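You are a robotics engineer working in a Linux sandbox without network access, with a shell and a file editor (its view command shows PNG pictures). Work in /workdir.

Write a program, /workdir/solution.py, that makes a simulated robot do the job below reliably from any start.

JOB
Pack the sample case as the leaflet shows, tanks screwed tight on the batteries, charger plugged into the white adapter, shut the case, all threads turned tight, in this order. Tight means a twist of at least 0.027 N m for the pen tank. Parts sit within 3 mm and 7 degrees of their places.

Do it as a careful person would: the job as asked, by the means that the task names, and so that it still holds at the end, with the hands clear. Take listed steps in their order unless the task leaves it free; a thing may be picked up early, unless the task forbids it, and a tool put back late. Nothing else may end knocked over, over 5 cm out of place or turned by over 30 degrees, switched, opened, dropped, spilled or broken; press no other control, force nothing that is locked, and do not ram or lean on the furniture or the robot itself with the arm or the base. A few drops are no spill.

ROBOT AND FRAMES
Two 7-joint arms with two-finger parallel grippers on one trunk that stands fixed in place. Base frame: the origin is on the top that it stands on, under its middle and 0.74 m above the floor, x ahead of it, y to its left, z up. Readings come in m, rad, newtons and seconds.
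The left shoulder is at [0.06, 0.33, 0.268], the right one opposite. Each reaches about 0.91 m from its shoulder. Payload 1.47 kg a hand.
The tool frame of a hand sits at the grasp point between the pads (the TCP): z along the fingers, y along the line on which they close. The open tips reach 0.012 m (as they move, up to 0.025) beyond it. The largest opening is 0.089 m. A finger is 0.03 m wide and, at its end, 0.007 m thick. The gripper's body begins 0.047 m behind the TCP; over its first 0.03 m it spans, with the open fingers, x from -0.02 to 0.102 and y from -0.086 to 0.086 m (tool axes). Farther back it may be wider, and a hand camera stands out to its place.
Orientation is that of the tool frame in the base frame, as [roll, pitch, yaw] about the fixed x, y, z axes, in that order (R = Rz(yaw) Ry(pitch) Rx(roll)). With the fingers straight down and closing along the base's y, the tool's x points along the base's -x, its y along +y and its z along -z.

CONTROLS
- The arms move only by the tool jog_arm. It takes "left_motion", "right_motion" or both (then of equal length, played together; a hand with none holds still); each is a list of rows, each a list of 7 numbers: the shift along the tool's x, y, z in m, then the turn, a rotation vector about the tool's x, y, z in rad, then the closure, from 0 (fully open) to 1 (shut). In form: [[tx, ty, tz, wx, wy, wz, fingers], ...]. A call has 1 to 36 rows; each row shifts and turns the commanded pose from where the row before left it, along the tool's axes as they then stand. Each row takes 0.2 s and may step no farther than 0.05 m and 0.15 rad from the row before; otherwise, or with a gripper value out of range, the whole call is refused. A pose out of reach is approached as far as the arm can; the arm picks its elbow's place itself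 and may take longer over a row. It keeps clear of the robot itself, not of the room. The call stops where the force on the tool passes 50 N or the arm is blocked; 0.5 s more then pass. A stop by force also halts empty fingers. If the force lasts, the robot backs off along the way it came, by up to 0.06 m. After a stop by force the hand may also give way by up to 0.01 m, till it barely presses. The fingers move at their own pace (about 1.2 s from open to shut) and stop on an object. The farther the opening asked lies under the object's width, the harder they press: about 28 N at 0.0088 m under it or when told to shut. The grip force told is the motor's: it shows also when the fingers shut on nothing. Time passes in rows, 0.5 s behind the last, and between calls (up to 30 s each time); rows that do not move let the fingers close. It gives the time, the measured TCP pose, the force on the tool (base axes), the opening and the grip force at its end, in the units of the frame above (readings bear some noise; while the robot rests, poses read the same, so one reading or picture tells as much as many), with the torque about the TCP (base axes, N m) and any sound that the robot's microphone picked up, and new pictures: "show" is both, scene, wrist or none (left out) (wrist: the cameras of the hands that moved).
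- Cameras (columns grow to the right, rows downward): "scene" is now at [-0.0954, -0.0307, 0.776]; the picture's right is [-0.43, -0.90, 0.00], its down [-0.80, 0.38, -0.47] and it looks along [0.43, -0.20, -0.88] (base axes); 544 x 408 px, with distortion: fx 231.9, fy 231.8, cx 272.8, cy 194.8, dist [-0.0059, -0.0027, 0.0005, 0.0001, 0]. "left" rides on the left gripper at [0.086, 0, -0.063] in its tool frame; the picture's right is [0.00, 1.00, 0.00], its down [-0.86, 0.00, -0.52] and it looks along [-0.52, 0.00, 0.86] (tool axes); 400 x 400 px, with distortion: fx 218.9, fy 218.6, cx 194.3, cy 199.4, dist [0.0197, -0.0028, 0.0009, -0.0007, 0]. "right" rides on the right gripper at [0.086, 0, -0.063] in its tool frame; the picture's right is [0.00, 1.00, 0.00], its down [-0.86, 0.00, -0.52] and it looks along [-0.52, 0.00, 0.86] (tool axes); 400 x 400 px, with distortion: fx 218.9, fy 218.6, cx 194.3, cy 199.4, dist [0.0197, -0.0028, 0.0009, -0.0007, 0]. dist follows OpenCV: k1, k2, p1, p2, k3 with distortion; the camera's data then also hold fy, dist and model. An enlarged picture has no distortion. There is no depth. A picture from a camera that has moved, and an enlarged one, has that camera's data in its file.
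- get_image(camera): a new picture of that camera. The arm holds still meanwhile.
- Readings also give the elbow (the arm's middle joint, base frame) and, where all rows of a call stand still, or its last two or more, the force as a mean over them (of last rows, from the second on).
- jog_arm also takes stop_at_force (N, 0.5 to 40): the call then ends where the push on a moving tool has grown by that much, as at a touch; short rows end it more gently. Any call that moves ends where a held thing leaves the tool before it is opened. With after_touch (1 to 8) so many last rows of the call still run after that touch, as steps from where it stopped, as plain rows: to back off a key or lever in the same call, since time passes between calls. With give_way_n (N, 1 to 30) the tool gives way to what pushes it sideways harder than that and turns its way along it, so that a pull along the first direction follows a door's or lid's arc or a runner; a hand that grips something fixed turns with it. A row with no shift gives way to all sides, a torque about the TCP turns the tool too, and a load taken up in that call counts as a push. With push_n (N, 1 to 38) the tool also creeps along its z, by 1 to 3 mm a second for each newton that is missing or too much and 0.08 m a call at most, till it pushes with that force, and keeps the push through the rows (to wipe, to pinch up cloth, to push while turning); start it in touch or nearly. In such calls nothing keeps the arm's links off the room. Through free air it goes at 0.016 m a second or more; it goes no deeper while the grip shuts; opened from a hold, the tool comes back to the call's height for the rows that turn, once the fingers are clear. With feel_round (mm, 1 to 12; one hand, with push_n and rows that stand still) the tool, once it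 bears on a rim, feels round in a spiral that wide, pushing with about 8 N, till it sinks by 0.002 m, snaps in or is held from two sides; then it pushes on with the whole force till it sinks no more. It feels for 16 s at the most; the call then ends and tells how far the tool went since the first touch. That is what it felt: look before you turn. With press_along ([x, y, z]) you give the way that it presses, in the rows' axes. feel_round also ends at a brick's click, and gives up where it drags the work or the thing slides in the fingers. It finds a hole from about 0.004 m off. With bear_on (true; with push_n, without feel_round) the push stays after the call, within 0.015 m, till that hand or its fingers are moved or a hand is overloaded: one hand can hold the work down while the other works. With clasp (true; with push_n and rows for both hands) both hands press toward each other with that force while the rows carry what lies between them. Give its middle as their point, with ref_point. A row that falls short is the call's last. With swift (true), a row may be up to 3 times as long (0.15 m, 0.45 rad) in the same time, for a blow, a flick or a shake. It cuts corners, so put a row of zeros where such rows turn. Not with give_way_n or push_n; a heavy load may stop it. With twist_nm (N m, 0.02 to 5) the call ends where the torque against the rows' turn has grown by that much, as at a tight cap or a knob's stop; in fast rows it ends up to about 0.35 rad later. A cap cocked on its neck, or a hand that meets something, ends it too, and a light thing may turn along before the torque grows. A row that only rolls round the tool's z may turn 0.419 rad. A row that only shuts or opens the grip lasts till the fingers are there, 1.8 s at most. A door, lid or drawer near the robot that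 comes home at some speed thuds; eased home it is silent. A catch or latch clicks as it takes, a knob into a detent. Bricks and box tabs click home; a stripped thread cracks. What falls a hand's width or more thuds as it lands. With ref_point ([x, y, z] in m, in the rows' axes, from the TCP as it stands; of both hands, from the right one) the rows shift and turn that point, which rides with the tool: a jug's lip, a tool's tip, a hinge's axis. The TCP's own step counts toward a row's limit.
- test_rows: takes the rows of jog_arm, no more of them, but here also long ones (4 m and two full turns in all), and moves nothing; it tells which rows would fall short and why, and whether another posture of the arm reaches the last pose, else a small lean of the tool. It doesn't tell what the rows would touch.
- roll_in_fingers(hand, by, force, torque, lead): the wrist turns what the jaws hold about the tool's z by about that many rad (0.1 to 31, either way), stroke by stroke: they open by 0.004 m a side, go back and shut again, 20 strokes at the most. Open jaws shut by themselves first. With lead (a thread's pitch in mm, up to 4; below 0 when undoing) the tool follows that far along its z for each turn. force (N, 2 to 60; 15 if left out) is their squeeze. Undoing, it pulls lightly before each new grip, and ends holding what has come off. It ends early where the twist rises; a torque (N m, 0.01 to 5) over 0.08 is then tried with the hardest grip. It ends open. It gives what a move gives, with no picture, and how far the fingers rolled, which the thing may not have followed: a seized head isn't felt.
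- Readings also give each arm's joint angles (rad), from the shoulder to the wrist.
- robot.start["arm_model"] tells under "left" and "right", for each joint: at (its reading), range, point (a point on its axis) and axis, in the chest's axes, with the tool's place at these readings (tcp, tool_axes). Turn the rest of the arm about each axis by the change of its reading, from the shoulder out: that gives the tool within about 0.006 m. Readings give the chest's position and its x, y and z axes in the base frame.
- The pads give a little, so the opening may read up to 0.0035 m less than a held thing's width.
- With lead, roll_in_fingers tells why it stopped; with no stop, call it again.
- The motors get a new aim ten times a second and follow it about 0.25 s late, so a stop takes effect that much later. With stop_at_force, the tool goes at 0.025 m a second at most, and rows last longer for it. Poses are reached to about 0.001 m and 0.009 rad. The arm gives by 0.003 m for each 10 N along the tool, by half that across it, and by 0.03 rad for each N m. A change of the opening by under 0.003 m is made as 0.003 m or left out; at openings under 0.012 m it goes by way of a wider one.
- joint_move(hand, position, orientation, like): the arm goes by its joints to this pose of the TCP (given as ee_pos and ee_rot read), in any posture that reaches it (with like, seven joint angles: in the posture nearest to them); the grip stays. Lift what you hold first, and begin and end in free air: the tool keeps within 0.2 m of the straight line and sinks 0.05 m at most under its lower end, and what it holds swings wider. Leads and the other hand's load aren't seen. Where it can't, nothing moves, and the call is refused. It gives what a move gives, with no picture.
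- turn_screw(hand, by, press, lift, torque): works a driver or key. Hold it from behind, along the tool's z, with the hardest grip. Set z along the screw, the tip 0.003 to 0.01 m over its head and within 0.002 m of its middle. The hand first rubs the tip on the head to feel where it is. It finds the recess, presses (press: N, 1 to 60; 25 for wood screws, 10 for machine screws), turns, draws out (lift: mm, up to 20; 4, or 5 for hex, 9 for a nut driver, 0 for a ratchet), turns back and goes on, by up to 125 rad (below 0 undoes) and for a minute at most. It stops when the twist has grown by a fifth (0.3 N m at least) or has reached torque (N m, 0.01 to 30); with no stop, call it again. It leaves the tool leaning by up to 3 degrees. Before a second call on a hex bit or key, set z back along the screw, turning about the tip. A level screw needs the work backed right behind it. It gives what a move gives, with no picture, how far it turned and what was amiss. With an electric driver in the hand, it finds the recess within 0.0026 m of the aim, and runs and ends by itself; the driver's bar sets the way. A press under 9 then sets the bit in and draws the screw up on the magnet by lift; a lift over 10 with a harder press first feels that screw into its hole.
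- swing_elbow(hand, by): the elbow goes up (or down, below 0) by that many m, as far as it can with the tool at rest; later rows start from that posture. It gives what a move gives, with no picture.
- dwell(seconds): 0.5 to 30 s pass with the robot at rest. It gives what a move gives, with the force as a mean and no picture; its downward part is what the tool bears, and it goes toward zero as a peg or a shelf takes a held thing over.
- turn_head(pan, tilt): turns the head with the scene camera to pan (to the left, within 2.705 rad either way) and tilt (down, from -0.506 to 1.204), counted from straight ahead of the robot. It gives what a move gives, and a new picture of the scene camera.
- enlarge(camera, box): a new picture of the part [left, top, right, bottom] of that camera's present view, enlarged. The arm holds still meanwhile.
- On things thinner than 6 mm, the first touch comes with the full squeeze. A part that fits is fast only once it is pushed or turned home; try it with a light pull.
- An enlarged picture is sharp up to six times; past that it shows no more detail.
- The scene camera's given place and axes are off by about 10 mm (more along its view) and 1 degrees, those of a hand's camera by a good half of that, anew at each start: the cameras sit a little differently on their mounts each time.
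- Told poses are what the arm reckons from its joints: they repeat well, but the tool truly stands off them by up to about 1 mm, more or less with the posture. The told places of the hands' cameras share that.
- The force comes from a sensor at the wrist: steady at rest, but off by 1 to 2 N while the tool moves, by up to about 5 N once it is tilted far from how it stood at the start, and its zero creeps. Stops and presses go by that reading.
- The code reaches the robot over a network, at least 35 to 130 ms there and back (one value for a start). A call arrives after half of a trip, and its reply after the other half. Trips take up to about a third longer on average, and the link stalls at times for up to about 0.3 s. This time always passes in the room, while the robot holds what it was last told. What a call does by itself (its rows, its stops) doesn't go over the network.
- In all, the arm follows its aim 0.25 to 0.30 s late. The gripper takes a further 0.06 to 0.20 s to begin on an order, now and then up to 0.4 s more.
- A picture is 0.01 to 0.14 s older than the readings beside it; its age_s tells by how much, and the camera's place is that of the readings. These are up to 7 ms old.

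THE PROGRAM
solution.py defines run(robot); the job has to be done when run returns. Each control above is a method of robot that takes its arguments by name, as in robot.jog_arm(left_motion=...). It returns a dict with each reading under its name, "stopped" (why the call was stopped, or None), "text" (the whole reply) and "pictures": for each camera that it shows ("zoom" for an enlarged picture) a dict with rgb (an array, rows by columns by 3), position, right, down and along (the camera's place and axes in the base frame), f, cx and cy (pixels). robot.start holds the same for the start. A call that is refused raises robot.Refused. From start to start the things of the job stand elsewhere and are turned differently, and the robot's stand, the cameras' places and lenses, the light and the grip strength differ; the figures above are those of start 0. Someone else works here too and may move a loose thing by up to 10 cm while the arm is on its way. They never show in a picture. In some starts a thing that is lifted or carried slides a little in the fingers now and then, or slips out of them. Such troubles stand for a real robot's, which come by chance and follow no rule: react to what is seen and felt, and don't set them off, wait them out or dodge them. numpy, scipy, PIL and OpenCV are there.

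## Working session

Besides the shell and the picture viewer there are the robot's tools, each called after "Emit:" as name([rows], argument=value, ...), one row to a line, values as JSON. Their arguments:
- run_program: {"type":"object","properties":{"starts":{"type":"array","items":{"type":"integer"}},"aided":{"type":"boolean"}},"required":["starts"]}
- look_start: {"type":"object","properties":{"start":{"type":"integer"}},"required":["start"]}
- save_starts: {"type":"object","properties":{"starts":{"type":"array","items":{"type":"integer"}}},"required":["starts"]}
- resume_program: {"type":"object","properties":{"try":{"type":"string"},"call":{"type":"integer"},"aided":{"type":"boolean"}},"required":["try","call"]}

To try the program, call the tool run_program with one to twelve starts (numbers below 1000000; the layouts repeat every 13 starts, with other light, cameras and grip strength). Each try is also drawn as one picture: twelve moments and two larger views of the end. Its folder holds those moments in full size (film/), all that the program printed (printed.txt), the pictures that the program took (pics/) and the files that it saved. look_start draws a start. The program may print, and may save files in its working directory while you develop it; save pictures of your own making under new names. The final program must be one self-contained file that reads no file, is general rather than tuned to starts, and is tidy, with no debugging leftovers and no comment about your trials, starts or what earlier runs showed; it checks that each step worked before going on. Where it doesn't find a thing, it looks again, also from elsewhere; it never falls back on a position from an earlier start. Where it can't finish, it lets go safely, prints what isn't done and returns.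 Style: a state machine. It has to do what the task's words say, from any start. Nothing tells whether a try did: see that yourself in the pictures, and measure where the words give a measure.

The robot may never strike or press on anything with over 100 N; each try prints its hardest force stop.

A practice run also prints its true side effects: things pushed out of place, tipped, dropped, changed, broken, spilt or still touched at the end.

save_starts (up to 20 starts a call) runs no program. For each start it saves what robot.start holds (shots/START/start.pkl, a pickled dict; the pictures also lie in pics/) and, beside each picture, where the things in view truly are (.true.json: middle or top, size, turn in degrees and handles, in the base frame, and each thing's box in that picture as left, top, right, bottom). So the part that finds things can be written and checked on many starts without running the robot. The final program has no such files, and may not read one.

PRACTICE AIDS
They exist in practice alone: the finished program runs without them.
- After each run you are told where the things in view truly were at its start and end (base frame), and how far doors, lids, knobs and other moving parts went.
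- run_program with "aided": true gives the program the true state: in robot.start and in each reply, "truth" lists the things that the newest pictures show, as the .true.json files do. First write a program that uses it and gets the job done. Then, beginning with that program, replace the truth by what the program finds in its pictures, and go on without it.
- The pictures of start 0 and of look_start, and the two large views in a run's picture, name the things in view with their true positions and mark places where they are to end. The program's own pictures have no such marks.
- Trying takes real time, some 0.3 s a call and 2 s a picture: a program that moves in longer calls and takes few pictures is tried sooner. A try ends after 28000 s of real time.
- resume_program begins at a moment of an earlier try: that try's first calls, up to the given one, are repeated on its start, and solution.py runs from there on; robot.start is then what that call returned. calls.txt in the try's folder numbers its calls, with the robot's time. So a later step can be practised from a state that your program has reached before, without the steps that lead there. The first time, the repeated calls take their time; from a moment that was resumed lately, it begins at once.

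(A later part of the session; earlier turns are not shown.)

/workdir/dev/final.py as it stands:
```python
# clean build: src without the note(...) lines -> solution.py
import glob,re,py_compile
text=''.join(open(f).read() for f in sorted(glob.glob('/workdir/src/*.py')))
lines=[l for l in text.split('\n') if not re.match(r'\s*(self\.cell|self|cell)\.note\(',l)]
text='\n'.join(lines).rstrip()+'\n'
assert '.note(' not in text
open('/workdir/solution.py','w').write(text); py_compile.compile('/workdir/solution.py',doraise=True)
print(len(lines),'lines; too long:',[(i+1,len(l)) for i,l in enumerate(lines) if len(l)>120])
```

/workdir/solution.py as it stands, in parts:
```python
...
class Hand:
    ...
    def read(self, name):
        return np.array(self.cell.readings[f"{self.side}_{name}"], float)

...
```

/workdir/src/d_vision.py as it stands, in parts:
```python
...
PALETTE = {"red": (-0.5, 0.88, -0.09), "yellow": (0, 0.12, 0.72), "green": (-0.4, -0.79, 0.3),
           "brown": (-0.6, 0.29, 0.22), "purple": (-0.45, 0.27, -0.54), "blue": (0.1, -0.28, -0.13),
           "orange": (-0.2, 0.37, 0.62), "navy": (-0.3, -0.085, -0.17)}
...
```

```bash
cd /workdir && sed -i 's/"purple": (-0.45, 0.27, -0.54)/"purple": (-0.25, 0.3, -0.53)/' src/d_vision.py && python3 dev/final.py && python3 - <<'EOF'
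import ast,re,collections
src=open('/workdir/solution.py').read(); tree=ast.parse(src)
names=collections.Counter(re.findall(r'[A-Za-z_]\w*',src))
defs=[n.name for n in ast.walk(tree) if isinstance(n,(ast.FunctionDef,ast.ClassDef))]
defs+=[t.id for n in tree.body if isinstance(n,ast.Assign) for tt in n.targets for t in ast.walk(tt) if isinstance(t,ast.Name)]
defs+=[a.asname or a.name for n in tree.body if isinstance(n,(ast.Import,ast.ImportFrom)) for a in n.names]
print('used once:',[d for d in defs if names[d]==1])
for f in ast.walk(tree):
    if isinstance(f,ast.FunctionDef):
        st={n.id for n in ast.walk(f) if isinstance(n,ast.Name) and isinstance(n.ctx,ast.Store)}|{a.arg for a in f.args.args}
        ld={n.id for n in ast.walk(f) if isinstance(n,ast.Name) and isinstance(n.ctx,ast.Load)}
        if st-ld-{'_','self'}: print(f.name,st-ld-{'_','self'})
EOF
sed -n 1,130p solution.py
```

```text
2429 lines; too long: []
used once: ['__add__', 'set_up', 'survey', 'plan', 'stand_up', 'inspect', 'recover']
"""Pack the sample case as its leaflet shows and shut it.

The hand cameras are calibrated on their own fingers, every part is found by its colours and measured by
fitting its outline, and the arms move on routes that are checked against the lid, the room and each other.
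Poses are 4 x 4 matrices in the base frame; lengths are in metres unless a table says millimetres.
"""
import itertools
from contextlib import suppress
from dataclasses import dataclass, field
from enum import Enum, auto

import cv2
import numpy as np
from scipy.sparse.csgraph import dijkstra
from scipy.spatial import cKDTree
from scipy.spatial.transform import Rotation

MM = 0.001
DEG = np.pi / 180
UP = np.array([0.0, 0.0, 1.0])


class Trouble(Exception):
    """A step did not work; the state machine takes stock and tries it again."""


class NoWay(Trouble):
    """No free posture or route was found."""


class Refusal(Trouble):
    """The robot refused a call, and nothing moved."""


# ---------------------------------------------------------------- geometry

def shift(x=0.0, y=0.0, z=0.0):
    pose = np.eye(4)
    pose[:3, 3] = x, y, z
    return pose


def turn(x=0.0, y=0.0, z=0.0):
    pose = np.eye(4)
    pose[:3, :3] = cv2.Rodrigues(np.array([x, y, z], float))[0]
    return pose


def inv(pose):
    return np.linalg.inv(pose)


def apply(pose, points):
    """Points (..., n, 3) carried by a pose or by a stack of poses."""
    points = np.asarray(points, float)
    if points.ndim == 1:
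        return pose[..., :3, :3] @ points + pose[..., :3, 3]
    return points @ np.swapaxes(pose[..., :3, :3], -1, -2) + pose[..., None, :3, 3]


def unit(vectors):
    return vectors / np.maximum(np.linalg.norm(vectors, axis=-1, keepdims=True), 1e-12)


def rotvec(pose):
    return Rotation.from_matrix(pose[..., :3, :3]).as_rotvec()


def nudge(pose, change):
    """The pose shifted by change[:3] and turned about its origin by change[3:], both in the outer frame."""
    moved = turn(*change[3:]) @ pose
    moved[:3, 3] = pose[:3, 3] + change[:3]
    return moved


def offset(start, end):
    """The change that nudges start onto end."""
    return np.r_[end[:3, 3] - start[:3, 3], rotvec(end @ inv(start))]


def close_by(pose, other, distance, angle):
    change = offset(pose, other)
    return np.linalg.norm(change[:3]) < distance and np.linalg.norm(change[3:]) < angle


def raised(pose, height):
    return shift(z=height) @ pose


def heading(vector):
    return np.arctan2(vector[1], vector[0])


def angle_between(a, b):
    return np.arccos(np.clip(unit(a) @ unit(b), -1, 1))


def frame(origin, x_axis, z_hint):
    """The pose with this origin and x axis whose z axis lies nearest to z_hint."""
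    x_axis = unit(np.asarray(x_axis, float))
    y_axis = unit(np.cross(z_hint, x_axis))
    pose = shift(*origin)
    pose[:3, :3] = np.c_[x_axis, y_axis, np.cross(x_axis, y_axis)]
    return pose


def aligned(pose, like):
    """The pose of a round part, rolled about its axis to agree with another."""
    return frame(pose[:3, 3], pose[:3, 0], like[:3, 2])


def pointing_down(yaw, lean=0.0):
    """Fingers down with the camera's side at this heading; the hand's top leans toward that side."""
    return turn(z=yaw) @ turn(x=np.pi) @ turn(y=-lean)


def box_distance(pose, half, points):
    """Signed distance of points from a box."""
    beyond = np.abs((points - pose[:3, 3]) @ pose[:3, :3]) - half
    return np.linalg.norm(np.maximum(beyond, 0), axis=-1) + np.minimum(beyond.max(-1), 0)


def ball_distance(balls, points):
    """Signed distance of points from the nearest of some balls (x, y, z, radius)."""
    squares = (points ** 2).sum(-1)[..., None] - 2 * points @ balls[:, :3].T + (balls[:, :3] ** 2).sum(-1)
    return (np.sqrt(np.abs(squares)) - balls[:, 3]).min(-1, initial=np.inf)


# ---------------------------------------------------------------- arms and routes
```

```bash
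cd /workdir && cat src/b_arm.py src/c_shapes.py | cut -c1-130; sed -n 1,200p src/j_pens.py
```

```text
# ---------------------------------------------------------------- arms and routes

FULL_OPENING = 0.0887
# Balls round the right arm's links with all joints at zero, from its base: link, x, y, z, radius (mm).
LINK_BALLS = np.array([
    (0, 0, 0, 30, 64), (0, 0, 0, 90, 50), (0, 0, 0, 140, 50), (1, 0, 0, 200, 50), (1, 0, -10, 268, 56),
    (1, 0, 40, 268, 54), (2, 0, 110, 268, 28), (2, 0, 95, 315, 48), (2, 0, 85, 370, 50), (2, 0, 40, 390, 55),
    (2, 0, 0, 400, 55), (3, 0, 0, 470, 48), (3, 30, 0, 530, 50), (3, 52, 0, 561, 50), (3, 52, -40, 561, 50),
    (3, 40, 0, 590, 45), (4, 52, -85, 561, 48), (4, 30, -85, 620, 40), (4, -10, -50, 680, 50),
    (4, -25, 0, 710, 48), (5, -25, 0, 770, 45), (5, -25, 20, 830, 40), (5, -25, 50, 903, 45),
    (6, -25, -20, 903, 45), (6, -65, -10, 900, 45), (6, -101, 0, 890, 42), (6, -101, 0, 940, 42),
    (7, -101, 0, 990, 40), (7, -101, 0, 1035, 43)])
# Balls round the gripper's body, the box on its back and its camera, in the tool frame: x, y, z, radius (mm).
BODY_BALLS = np.array([
    (0, 28, -70, 28), (0, -28, -70, 28), (0, 0, -70, 28), (0, 18, -100, 36), (0, -18, -100, 36),
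    (-38, 0, -92, 22), (-38, 0, -110, 22), (93, 0, -75, 21), (65, 0, -97, 15)])
# Boxes round the head's foot and stalk, the leaflet's stand and the two walls: pose and half sizes.
ROOM = [(shift(-0.025, 0, 0.07), (0.07, 0.045, 0.07)), (shift(0.04, 0, 0.085), (0.035, 0.022, 0.022)),
        (shift(-0.06, -0.01, 0.4), (0.085, 0.04, 0.4)),
        (shift(-0.05, -0.64, 0.107) @ turn(y=-28 * DEG), (0.06, 0.24, 0.15)),
        (shift(0, 0.96, 0.5), (2, 0.5, 1)), (shift(-0.64, 0, 0.5), (0.5, 2, 1))]
TABLE = shift(z=-0.5), (2, 2, 0.504)
WORK_AREA = np.array([(0.08, -0.82), (0.42, 0.30)])
TABLE_AREA = np.array([(0.08, -0.88), (0.56, 0.38)])
ROUTE_FLOOR = 0.045
ROUTE_MARGIN = 0.012
CHOICE_MARGIN = 0.006
WORK_MARGIN = 0.002
NO_LOAD = np.zeros((0, 4))


def finger_tip(opening):
    """How far the finger tips reach beyond the TCP at this opening."""
    return np.sqrt(0.055 ** 2 - (0.035465 - (FULL_OPENING - opening) / 2) ** 2) - 0.030039


def finger_balls(opening):
    """Balls round the knuckles (first four) and the fingers, in the tool frame."""
    half, tip = opening / 2, finger_tip(opening)
    side = [(0, 0.033 + 0.7 * half, -0.042, 0.021), (0, 0.016 + half, -0.02, 0.017)]
    side += [(x, half + 0.005, tip - z, 0.0085) for x in (-0.008, 0.008) for z in (0.009, 0.026)]
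    return np.array([(x, sign * y, z, r) for x, y, z, r in side for sign in (1, -1)])


class Arm:
    """Kinematics of one arm, for stacks of postures."""

    def __init__(self, start, side):
        model, chest = start["arm_model"][side], np.array(start["chest position"])
        self.mirror = 1 if side == "right" else -1
        self.reading, self.limits = np.array(model["at"]), np.array(model["range"])
        self.axes, self.points = unit(np.array(model["axis"], float)), np.array(model["point"]) + chest
        self.twists = np.zeros((7, 4, 4))
        for twist, axis, point in zip(self.twists, self.axes, self.points):
            twist[:3, :3] = np.cross(np.eye(3), axis)
            twist[:3, 3] = np.cross(point, axis)
        self.tool_at_reading = frame(np.array(model["tcp"]) + chest, model["tool_axes"][0], model["tool_axes"][2])
        self.base = self.points[0] * (1, 1, 0)
        self.link_of = LINK_BALLS[:, 0]
        upright = LINK_BALLS[:, 1:4] * (MM, self.mirror * MM, MM) + self.base
        self.centres = apply(inv(self.links(np.zeros(7)))[self.link_of], upright[:, None])

    def links(self, joints):
        change = (joints - self.reading)[..., None, None]
        steps = np.eye(4) + np.sin(change) * self.twists + (1 - np.cos(change)) * (self.twists @ self.twists)
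        poses = [np.broadcast_to(np.eye(4), steps.shape[:-3] + (4, 4))]
        for joint in range(7):
            poses.append(poses[-1] @ steps[..., joint, :, :])
        return np.stack(poses, -3)

    def tool(self, joints):
        return self.links(joints)[..., 7, :, :] @ self.tool_at_reading

    def balls(self, joints, tool_balls):
        """Centres and radii of the balls round the links, followed by those that ride with the tool."""
        links = self.links(joints)
        on_links = apply(links[..., self.link_of, :, :], self.centres)[..., 0, :]
        on_tool = apply(links[..., 7, :, :] @ self.tool_at_reading, tool_balls[:, :3])
        return np.concatenate([on_links, on_tool], -2), np.r_[LINK_BALLS[:, 4] * MM, tool_balls[:, 3]]

    def solve(self, goal, joints, rounds):
        """The postures nearest to the given ones that put the tool at the goal, and which of them get there."""
        for _ in range(rounds):
            links = self.links(joints)
            tool = links[:, 7] @ self.tool_at_reading
            axes = (links[:, :7, :3, :3] @ self.axes[:, :, None])[..., 0]
            levers = tool[:, None, :3, 3] - apply(links[:, :7], self.points[:, None])[:, :, 0]
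            error = np.c_[goal[..., :3, 3] - tool[:, :3, 3],
                          0.3 * rotvec(goal[..., :3, :3] @ np.swapaxes(tool[:, :3, :3], 1, 2))]
            effect = np.concatenate([np.cross(axes, levers), 0.3 * axes], 2)
            step = (effect @ np.linalg.solve(np.swapaxes(effect, 1, 2) @ effect + 1e-4 * np.eye(6),
                                             error[..., None]))[..., 0]
            step /= np.maximum(1, np.abs(step).max(1, keepdims=True) / 0.5)
            joints = np.clip(joints + step, self.limits[:, 0] + 0.08, self.limits[:, 1] - 0.08)
        return joints, np.linalg.norm(error, axis=1) < 1.5 * MM

    def seeds(self, goal):
        """Rough postures with the elbow up, from which to solve for a goal."""
        bearing = self.mirror * heading(apply(goal, (0, 0, -0.2)) - self.base)
        return np.array([(bearing - elbow, -0.3, elbow, 2.3, wrist, 1.2, roll) for elbow in (-1.2, -0.6, 0, 0.6, 1.2)
                         for wrist in (-1.2, 0, 1.2) for roll in (-2.0, 0, 2.0)])


class Planner:
    """Clearance, postures and routes of one arm.

    Nothing may touch the walls. The floors (boxes too) and the balls round other things are kept clear of as well,
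    except by the finger tips and their load at work.
    """

    def __init__(self, arm, joints, opening, load, walls, floors, things):
        self.arm, self.joints, self.walls, self.floors, self.things = arm, joints, walls, floors, things
        self.loaded = len(load) > 0
        self.tool_balls = np.vstack([BODY_BALLS * MM, finger_balls(opening), load])
        link_of = np.r_[arm.link_of, np.full(len(self.tool_balls), 8)]
        self.tips = np.arange(len(link_of)) >= len(LINK_BALLS) + len(BODY_BALLS) + 4
        self.moving = link_of >= 2
        near, far = link_of[:, None], link_of[None]
        self.pairs = np.nonzero((near <= 2) & (far >= 5) | (near <= 4) & (far >= 7) | (near == 5) & (far == 8))

    def clearance(self, joints, working=False):
        """The least gap of each posture."""
        centres, radii = self.arm.balls(joints, self.tool_balls)
        first, second = self.pairs
        own = np.linalg.norm(centres[:, first] - centres[:, second], axis=-1) - radii[first] - radii[second]
        walls = np.min([box_distance(*box, centres) for box in self.walls], 0)
        rest = np.min([box_distance(*box, centres) for box in self.floors] + [ball_distance(self.things, centres)], 0)
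        gaps = np.minimum(walls, np.where(self.tips & working, np.inf, rest)) - radii
        return np.minimum(gaps[:, self.moving].min(1), own.min(1))

    def lowest(self, joints):
        centres, radii = self.arm.balls(joints, self.tool_balls)
        return (centres[..., 2] - radii)[:, self.moving].min(1)

    def follow(self, joints, poses):
        """Where straight moves through the poses lead from each posture, and the least gap on the way."""
        least = self.clearance(joints, working=True)
        for start, end in zip(poses, poses[1:]):
            change = offset(start, end)
            count = int(max(np.linalg.norm(change[:3]) / 0.03, np.linalg.norm(change[3:]) / 0.15)) + 1
            for step in range(1, count + 1):
                joints, reached = self.arm.solve(nudge(start, change * step / count), joints, 3)
                least = np.where(reached, np.minimum(least, self.clearance(joints, working=True)), -1)
        return joints, least

    def postures(self, poses, margin=ROUTE_MARGIN):
        """(cost, posture) at the first pose, best first, from which the others are reached in straight moves."""
        joints, reached = self.arm.solve(poses[0], np.vstack([self.joints, self.arm.seeds(poses[0])]), 22)
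        joints = joints[reached]
        if not len(joints):
            return []
        ends, gaps = self.follow(joints, poses)
        slack = np.minimum(np.abs(joints[..., None] - self.arm.limits), np.abs(ends[..., None] - self.arm.limits))
        costs = (60 * np.maximum(0.035 - gaps, 0) + 2 * np.maximum(0.4 - slack.min((1, 2)), 0)
                 + 0.1 * np.abs(joints - self.joints).max(1) + 0.15 * np.abs(joints[:, 2])
                 + 0.1 * np.abs(joints[:, 4]) + np.maximum(0.3 - joints[:, 5], 0))
        return [(costs[k], joints[k]) for k in np.argsort(costs) if gaps[k] >= margin]

    def route(self, goal, shunned):
        """Postures that lead to the goal on straight lines of the joints and round the shunned ones, or None.

        A load stays low over the table.
        """
        ends = np.array([self.joints, goal])
        berths = [(posture, min(0.3, 0.8 * np.abs(ends - posture).max(1).min())) for posture in shunned]
        places = self.arm.tool(ends)[:, :3, 3]
        margin = min(ROUTE_MARGIN, self.clearance(ends).min() - 2 * MM)
        floor = min(ROUTE_FLOOR, self.lowest(ends).min() - 2 * MM)
        low = np.minimum(WORK_AREA[0], places[:, :2].min(0) - 0.01)
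        high = np.maximum(WORK_AREA[1], places[:, :2].max(0) + 0.01)
        random = np.random.default_rng(0)
        for count, headroom in ((0, 0.04), (60, 0.04), (150, 0.08), (200, 0.25), (400, 0.35)):
            ceiling = places[:, 2].max() + (headroom if self.loaded else headroom + 0.15)

            def free(joints):
                at = self.arm.tool(joints)[:, :3, 3]
                over_table = (at[:, :2] > low).all(1) & (at[:, :2] < high).all(1)
                return np.all([self.clearance(joints) >= margin, self.lowest(joints) > floor, at[:, 2] < ceiling,
                               over_table | (not self.loaded)]
                              + [np.abs(joints - posture).max(1) >= berth for posture, berth in berths], 0)

            nodes = ends
            if count:
                share = np.clip(random.uniform(-0.2, 1.2, (count, 1)), 0, 1)
                seeds = ends[0] + share * (ends[1] - ends[0]) + random.normal(0, 0.1 + headroom, (count, 7))
                vias = self.arm.tool(seeds)
                vias[:, :2, 3] += random.normal(0, 0.06, (count, 2))
                vias[:, 2, 3] = random.uniform(places[:, 2].min(), ceiling, count)
                joints = self.arm.solve(vias, seeds, 6)[0]
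                nodes = np.vstack([ends, joints[free(joints)]])
            path = self._shortest(nodes, free)
            if path:
                return path
        return None

    @staticmethod
    def _shortest(nodes, free):
        """The shortest free way from the first node to the second; edges are checked only when they are needed."""
        weights = np.linalg.norm((nodes[:, None] - nodes) * (1, 1, 0.7, 1, 0.5, 0.7, 0.4), axis=-1) ** 1.2 + 0.1
        checked = set()
        for _ in range(250):
            lengths, before = dijkstra(weights, indices=1, return_predecessors=True)
            if np.isinf(lengths[0]):
                return None
            path = [0]
            while path[-1] != 1:
                path.append(before[path[-1]])
            for a, b in sorted(set(zip(path, path[1:])) - checked):
                if not free(np.linspace(nodes[a], nodes[b], int(np.abs(nodes[a] - nodes[b]).max() / 0.04) + 2)).all():
                    weights[a, b] = weights[b, a] = 0
                    break
                checked.add((a, b))
            else:
                return list(nodes[path[1:]])
        return None


# ---------------------------------------------------------------- shapes

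SIDES = np.arange(24) * 2 * np.pi / 24


def ring(half_y, half_z=None, corner=None):
    """A rounded rectangle or a circle, as its reach (mm) toward each of the SIDES."""
    half_z = half_y if half_z is None else half_z
    corner = min(half_y, half_z) if corner is None else corner
    return (half_y - corner) * np.abs(np.cos(SIDES)) + (half_z - corner) * np.abs(np.sin(SIDES)) + corner


def along(corners, spacing, closed=False):
    """Evenly spaced points of a polygon, and its direction at each."""
    corners = np.vstack([corners, corners[:1]]) if closed else np.asarray(corners, float)
    legs = np.diff(corners, axis=0)
    ends = np.cumsum(np.linalg.norm(legs, axis=1))
    count = int(ends[-1] / spacing + 0.5)
    run = (np.arange(count) + 0.5) * ends[-1] / max(count, 1)
    leg = np.searchsorted(ends, run)
    return corners[leg + 1] - unit(legs)[leg] * (ends[leg] - run)[:, None], unit(legs)[leg]


class Shape:
    """Coloured convex solids, each lofted between two sections along x: (colour, x0, section0, x1, section1) in mm."""

    def __init__(self, solids):
        self.solids = solids
        self.colours = np.array([solid[0] for solid in solids] + ["outside"])
        half = (SIDES[1] - SIDES[0]) / 2
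        planes, corners = [], []
        for _, x0, section0, x1, section1 in solids:
            slope = (section1 - section0) / (x1 - x0)
            sides = np.c_[-slope, np.cos(SIDES), np.sin(SIDES), (section0 - slope * x0) * MM]
            planes.append(np.vstack([sides, (-1, 0, 0, -x0 * MM), (1, 0, 0, x1 * MM)]))
            corners.append([np.c_[np.full(len(SIDES), x),
                                  (np.roll(reach, -1) * -np.sin(SIDES) + reach * np.sin(SIDES + 2 * half)),
                                  (np.roll(reach, -1) * np.cos(SIDES) - reach * np.cos(SIDES + 2 * half))]
                            * (MM, MM / np.sin(2 * half), MM / np.sin(2 * half))
                            for x, reach in ((x0, section0), (x1, section1))])
        self.planes, self.corners = np.array(planes), np.array(corners)
        self.low, self.high = self.corners.min((0, 1, 2)), self.corners.max((0, 1, 2))
        self.middle, self.size = (self.low + self.high) / 2, self.high - self.low

    def __add__(self, other):
        return Shape(self.solids + other.solids)

    def cast(self, eye, points, grown=0.0):
        """Along the sight lines from the eye to the points: how far the shape is, and which solid (-1: none)."""
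        room = (self.planes[..., 3] + grown - self.planes[..., :3] @ eye).astype(np.float32)[..., None]
        rate = (self.planes[..., :3] @ unit(points - eye).T + 1e-9).astype(np.float32)
        depth = room / rate
        enter, leave = np.where(rate < 0, depth, 0).max(1), np.where(rate > 0, depth, np.inf).min(1)
< truncated lines 271-298 >
...oints)

    def resting(self, rotation):
        """The pose in which the shape, turned so, rests on the origin with its middle above it."""
        return raised(rotation, np.abs(rotation[2, :3]) @ self.size / 2) @ shift(*-self.middle)

    def points(self, pose):
        return apply(pose, self.corners.reshape(-1, 3))


def turned(*stations):
    """A round shape from stations (x, radius, colour up to the next station or None) in mm."""
    return Shape([(colour, x0, ring(r0), x1, ring(r1))
                  for (x0, r0, colour), (x1, r1, _) in zip(stations, stations[1:]) if colour])


def block(colour, x0, x1, half_y, half_z, corner):
    """A box with rounded edges."""
    steps = [(corner * (1 - np.cos(angle)), corner * (1 - np.sin(angle))) for angle in (12 * DEG, 45 * DEG, 78 * DEG)]
    stations = [(x0 + x, cut) for x, cut in steps] + [(x1 - x, cut) for x, cut in steps[::-1]]
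    stations = [(x, ring(half_y - cut, half_z - cut, corner - cut)) for x, cut in stations]
    return Shape([(colour, *first, *last) for first, last in zip(stations, stations[1:])])


def battery_shape(colour):
    return turned((-82.1, 6, colour), (-81.1, 7, "metal"), (-78.2, 7, colour), (-6.05, 7, "metal"), (-0.5, 7, "metal"),
                  (0, 6.5, None), (-1, 4.2, "dark"), (0.03, 4.2, None))


def bottle_shape(colour):
    return turned((0, 8.05, "cream"), (1.45, 9.5, "cream"), (4.15, 9.5, colour), (36.15, 9.5, "cream"),
                  (39.6, 9.5, "cream"), (42.1, 7.3, colour), (59.5, 7.3, colour), (62.1, 4.9, None))


TANK = turned((-4.65, 2, "metal"), (-3.75, 2.9, "metal"), (0, 2.9, None), (0, 6.3, "metal"), (0.75, 7.05, "metal"),
              (9.1, 7.05, "blue"), (41.1, 7.05, "metal"), (45.6, 7.05, "metal"), (47.15, 5.45, "black"),
              (47.2, 5.4, None), (47.15, 4.5, "black"), (61.5, 4.5, "black"), (62.15, 3.85, None))
CAR_ADAPTER = turned((0, 10.8, "black"), (1.65, 12.45, "black"), (5.25, 12.45, "orange"), (8, 12.45, "black"),
                     (19.1, 12.45, "black"), (20.1, 11.45, None), (20.1, 9.5, "black"), (52.2, 9.5, "black"),
                     (55.3, 6.8, None), (55.3, 2.4, "metal"), (57.5, 2.4, "metal"), (58, 1.9, None))
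CHARGER = (block("black", -33.65, 0, 9.9, 6.9, 2.5) + turned((-34.05, 5.55, "metal"), (-33, 5.55, None))
           + turned((-34.1, 3.35, "black"), (-33, 3.35, None))
           + Shape([("white", -0.1, ring(6.05, 2.3, 0), 9.1, ring(6.05, 2.3, 0)),
                    ("white", 9.1, ring(6.05, 2.3, 0), 9.9, ring(5.45, 1.7, 0))]))
ADAPTER = block("white", 0, 40, 15, 12, 1.2) + Shape([("dark", -0.05, ring(6.4, 2.65, 0), 1, ring(6.4, 2.65, 0))])
TIN = turned((0, 15.2, "orange"), (0.5, 15.7, "orange"), (18.9, 15.7, "orange"), (19.9, 14.7, None))


def coil_head(ring_colour):
    return turned((9.7, 7.2, "metal"), (9.8, 7.2, None), (9.8, 6.47, "metal"), (19.1, 6.47, None),
                  (19.1, 6.65, ring_colour), (20.6, 6.65, None), (20.6, 6.47, "white"), (21.1, 6.47, "white"),
                  (22, 5.55, None), (21, 2.53, "black"), (22.05, 2.53, None))


# On the rack a coil's stem is hidden, and from above its ring shows no colour.
RACKED_COIL = coil_head("dark") + turned((0.9, 4.6, "outside"), (8, 4.6, None))
COIL = coil_head("navy") + turned((0.85, 4.95, "polish"), (0.9, 4.95, "metal"), (1.6, 5.6, "metal"), (3.9, 5.6, None),
                                  (3.9, 5.78, "navy"), (5.2, 5.78, None), (5.2, 5.6, "metal"), (7.9, 5.6, None),
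                                  (7.9, 7.05, "metal"), (9.7, 7.05, None))


def finger_boxes(opening):
    """The two fingers' plates, backings and knuckles, and the palm, in the tool frame: middle and half sizes."""
    half, tip = opening / 2, finger_tip(opening)
    side = [(half + 0.0035, tip - 0.03, (0.016, 0.0035, 0.03)), (half + 0.012, tip - 0.043, (0.008, 0.006, 0.035)),
            (half + 0.014, tip - 0.05, (0.012, 0.008, 0.018)), (0.026 + 0.8 * half, -0.045, (0.012, 0.018, 0.013))]
    palm = (0, 0, -0.065), (0.022, 0.12, 0.019)
    return [((0, sign * y, z), size) for y, z, size in side for sign in (1, -1)] + [palm]


def hidden_by_fingers(tool, opening, eye, points, margin=0.8 * MM):
    """Which sight lines pass through a finger, or close by one, be it before the point or behind it."""
    eye, points = apply(inv(tool), eye), apply(inv(tool), points)
    rate = points - eye + 1e-12
    hidden = np.zeros(len(points), bool)
    for middle, half in finger_boxes(opening):
        a, b = (np.subtract(middle, half) - margin - eye) / rate, (np.add(middle, half) + margin - eye) / rate
        hidden |= np.minimum(a, b).max(1).clip(0) < np.maximum(a, b).min(1)
    return hidden


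# ---------------------------------------------------------------- screwing a tank on a battery

# Where the hands meet: the pose of the thread, with the pen's axis rising toward the left hand.
MEETINGS = [shift(x, y, 0.1) @ turn(z=90 * DEG) @ turn(y=-35 * DEG) for x, y in ((0.34, 0), (0.37, 0), (0.38, -0.1))]
MOUTHPIECE = 0.009
# The left hand on a tank's mouthpiece, its z along the tank and its camera to one side.
END_GRIP = shift(0.0487 + finger_tip(MOUTHPIECE)) @ frame((0, 0, 0), (0, 1, 0), (-1, 0, 0))
CAMERA_SWEEP = np.array([(0.093 * np.cos(angle), 0.093 * np.sin(angle), -0.075, 0.021) for angle in SIDES[::3]])
FIRST_TURN = 3.0
GIVE_PER_NEWTON = 0.7 * MM
THREAD_PITCH_MM = 0.5
TIGHT_NM = 0.05


class PenShop:
    """The right hand holds a battery, the left hand screws a tank on it."""

    def __init__(self, cell):
        self.cell, self.left, self.right = cell, cell.hands["left"], cell.hands["right"]

    def meet(self, swing):
        """The right hand presents its part, and the left hand lines up behind it with room to roll by an angle."""
        left, right = self.left, self.right
        left.park()
        for meeting in MEETINGS:
            try:
                right.reach([[meeting @ inv(right.hold)]], ROUTE_MARGIN)
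                self.cell.check_hold(right)
                goal = right.held @ END_GRIP
                poses = [goal @ shift(z=-0.03), goal, goal @ turn(z=swing / 2), goal @ turn(z=swing)]
                return left.reach([poses], 4 * MM, load=CAMERA_SWEEP if swing else NO_LOAD)
            except NoWay:
                continue
        raise Trouble("the hands find no place to meet")

    def reach_mouthpiece(self):
        """Bring the left fingers round the mouthpiece of what the right hand holds; gives that thing's pose."""
        left, right = self.left, self.right
        left.open_to(0.04)
        self.meet(FIRST_TURN if right.part.loose else 0.0)
        left.creep(right.held @ END_GRIP @ shift(z=-0.005), "the mouthpiece")
        pose = self.cell.sight(left.look(TANK.points(right.held), 0.012), right)
        left.open_to(MOUTHPIECE + 2 * PLAY)
        left.settle(pose @ END_GRIP, apply(inv(END_GRIP), (0.05, 0, 0)))
        return pose

    def hand_over(self):
        left, right = self.left, self.right
        pose = self.reach_mouthpiece()
        left.grasp(right.part, pose, MOUTHPIECE)
        right.release(0.008)
        right.move(right.aim @ shift(z=-0.04))
        left.entry, right.entry = left.aim, right.aim
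        left.hold = aligned(left.hold, inv(END_GRIP))
        self.cell.check_hold(left)

    def joined_pose(self):
        """Where the left hand has to bring the tank; each camera sees the other hand's part from the side."""
        cell, left, right = self.cell, self.left, self.right
        for hand in (left, right):
            cell.check_hold(hand)
        battery_view = left.look(apply(right.held, [(0, 0, 0), (-0.05, 0, 0)]), 0.016)
        tank_view = right.look(apply(left.held, [(0, 0, 0), (0.05, 0, 0)]), 0.016)
        battery, tank = cell.sight(battery_view, right), cell.sight(tank_view, left)
        misfit = combine([(battery_view.eye, left.held, aligned(battery, left.held)),
                          (tank_view.eye, tank, aligned(right.held, tank))])
        self.cell.note("misfit", misfit[:3] @ right.held[:3, :3] / MM, misfit[3:] @ right.held[:3, :3] / DEG)
        return nudge(left.held, misfit)

    def twist(self, angle):
        left = self.left
        left.follow([left.aim @ left.hold @ turn(x=-part) @ inv(left.hold) for part in np.linspace(0, angle, 22)[1:]])

    def strain(self, axis, unloaded, force, steps):
        """Move the tank along the axis until the resting hand is pulled with about this force; gives the pull."""
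        for step in range(steps + 1):
            pull = (self.right.read("wrist_force") - unloaded) @ axis
            self.cell.note("strain", force, pull, (self.left.held[:3, 3] - self.right.held[:3, 3]) @ axis / MM)
            if step == steps or abs(force - pull) < 0.8:
                return pull
            self.left.move(shift(*GIVE_PER_NEWTON * (force - pull) * axis) @ self.left.aim, 0.01)

    def start_thread(self):
        """Set the tank on the battery and turn it until it holds there by itself."""
        left, right = self.left, self.right
        self.meet(FIRST_TURN)
        joined = aligned(right.held, left.held)
        for _ in range(3):
            left.creep(joined @ shift(0.022) @ inv(left.hold), "the battery")
            joined = self.joined_pose()
            if close_by(left.held, joined @ shift(0.022), 2 * MM, 2.5 * DEG):
                break
        axis, unloaded = joined[:3, 0], right.read("wrist_force")
        for aside in np.array([(0, 0), (1, 0), (-1, 0), (0, 1), (0, -1)]) * 1.3 * MM:
            left.settle(joined @ shift(0.006, *aside) @ inv(left.hold), left.hold[:3, 3])
            touched = left.move(shift(*-0.009 * axis) @ left.aim, 0.006, stop_at_force=2.5)
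            self.cell.note("touch", touched, apply(inv(joined), left.held[:3, 3]) / MM, left.read("wrist_force"))
            if touched and (left.held[:3, 3] - joined[:3, 3]) @ axis < 2.8 * MM:
                break
        else:
            raise Trouble("the tank's stud does not go into the battery")
        self.strain(axis, unloaded, -4.0, 3)
        self.twist(FIRST_TURN)
        self.cell.note("turned", apply(inv(joined), left.held[:3, 3]) / MM, left.read("wrist_force"), left.read("ft_torque"))
        holds = self.strain(axis, unloaded, 2.4, 4) > 1.4
        self.strain(axis, unloaded, 0.0, 1)
        if not holds:
            self.twist(-FIRST_TURN)
            raise Trouble("the tank's thread did not take")
        pose = left.held
        left.release(PLAY)
        right.part.join_mate()
        right.part.loose = True
        left.move(aligned(pose, left.tool @ inv(END_GRIP)) @ END_GRIP, 0.02)

    def tighten(self):
        left, pen = self.left, self.right.part
        if np.linalg.norm(left.tool[:3, 3] - (self.right.held @ END_GRIP)[:3, 3]) > 0.008:
            self.reach_mouthpiece()
        for _ in range(5):
            stopped = left.act("roll_in_fingers", hand="left", by=15.0, force=15, torque=TIGHT_NM, lead=THREAD_PITCH_MM)
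            self.cell.note("rolled", self.cell.readings["fingers rolled"], left.opening)
            if stopped and float(self.cell.readings["fingers rolled"]) < 0.3:
                pen.loose = False
                break
        left.open_to(0.025)
        left.move(left.aim @ shift(z=-0.035))
        left.entry = left.aim
        if pen.loose:
            raise Trouble(f"the tank does not get tight on the {pen.name}")


# ---------------------------------------------------------------- plugging the charger in

PLUG_LENGTH = 0.0099
PLUGGING_SPOT = np.array([0.33, 0.24])


def side_views(hand, socket):
    """The poses from which a hand's camera sees the standing adapter's narrow side."""
    across = heading(socket[:3, 1] * np.sign(socket[1, 1]) * -hand.arm.mirror)
    return [[hand.viewing(socket[:3, 3], distance, across + swing * DEG, slant * DEG)]
            for swing in (0, 20, -20, 35, -35) for distance, slant in ((0.26, 55), (0.32, 55), (0.32, 40))]


def standing_places(finder, charger):
    """Poses of the adapter, socket up, at which one hand can plug the charger in while the other one looks on."""
    cell = finder.cell
    ways = [(hand, grip) for hand in cell.hands.values() for grip in charger.grips
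            if np.isfinite(bringing_effort(hand, charger, grip, [cell.case @ charger.seat]))]
    for stand in finder.resting_places(charger.mate, inv(UPRIGHT), PLUGGING_SPOT, (-40, 0, 40)):
        for hand, grip in ways:
            onlooker = hand.other.planner(FULL_OPENING, other_parked=True)
            if (bringing_effort(hand, charger, grip, [stand]) < 1.5
                    and any(onlooker.postures(poses) for poses in side_views(hand.other, stand))):
                yield stand
                break


def sight_plug(cell, hand):
    """Find how the held charger stands to the socket. Its own camera cannot tell its tilt, so both cameras look."""
    adapter, other = hand.part.mate, hand.other
    both = np.vstack([CHARGER.points(hand.held), ADAPTER.points(adapter.pose)])
    side_view = other.look(both, 0.012)
    cell.measure_resting(adapter, (side_view, cell.screen(adapter)))
    if mark_contrast([side_view], adapter.marks[0], adapter.pose) < 0.3:
        adapter.pose = adapter.reversed(adapter.pose)
        raise Trouble("the adapter stands with its socket down")
    from_side = side_view.eye, cell.sight(side_view, hand), adapter.pose
    own_view = hand.look(both, 0.012)
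    cell.measure_held(hand, own_view)
    cell.measure_resting(adapter, (own_view, cell.screen(adapter)))
    misfit = combine([from_side, (own_view.eye, hand.held, adapter.pose)])
    cell.note("plug misfit", misfit[:3] @ adapter.pose[:3, :3] / MM, misfit[3:] @ adapter.pose[:3, :3] / DEG)
    hand.hold = inv(hand.tool) @ nudge(adapter.pose, -misfit)


def plug_in(cell, hand):
    """Push the held charger down into the adapter, which stands on the table with its socket up."""
    charger, adapter, other = hand.part, hand.part.mate, hand.other
    other.park()
    tool, height = adapter.pose @ inv(hand.hold), 0.013
    hand.reach([[raised(tool, 0.035), tool]])
    cell.measure_resting(adapter, cell.view_of(hand, adapter))
    hand.creep(raised(adapter.pose @ inv(hand.hold), 0.025), "the adapter")
    other.open_to(FULL_OPENING)
    other.reach(side_views(other, adapter.pose), ROUTE_MARGIN)
    sight_plug(cell, hand)
    socket = adapter.pose
    for aside, forth in ((0, 0), (0, 1), (0, -1), (1, 0), (-1, 0), (0, 2), (0, -2)):
        tool = socket @ shift(0, 0.7 * MM * aside, 0.7 * MM * forth) @ inv(hand.hold)
        hand.settle(raised(tool, height), apply(hand.hold, (PLUG_LENGTH, 0, 0)), 0.25 * MM)
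        hand.move(raised(hand.aim, 0.004 - height), 0.005, stop_at_force=5)
        cell.note("entered", apply(inv(socket), hand.held[:3, 3]) / MM, hand.read("wrist_force"))
        if hand.held[2, 3] - socket[2, 3] < PLUG_LENGTH - 1.7 * MM:
            break
    else:
        raise Trouble("the plug does not find the socket")
    cell.sounds.clear()
    for force in (18, 26):
```

```bash
cd /workdir && cp solution.py old/final_047.py && rm -rf old/src_047 && cp -r src old/src_047; grep -c "note(" solution.py
```

```text
0
```

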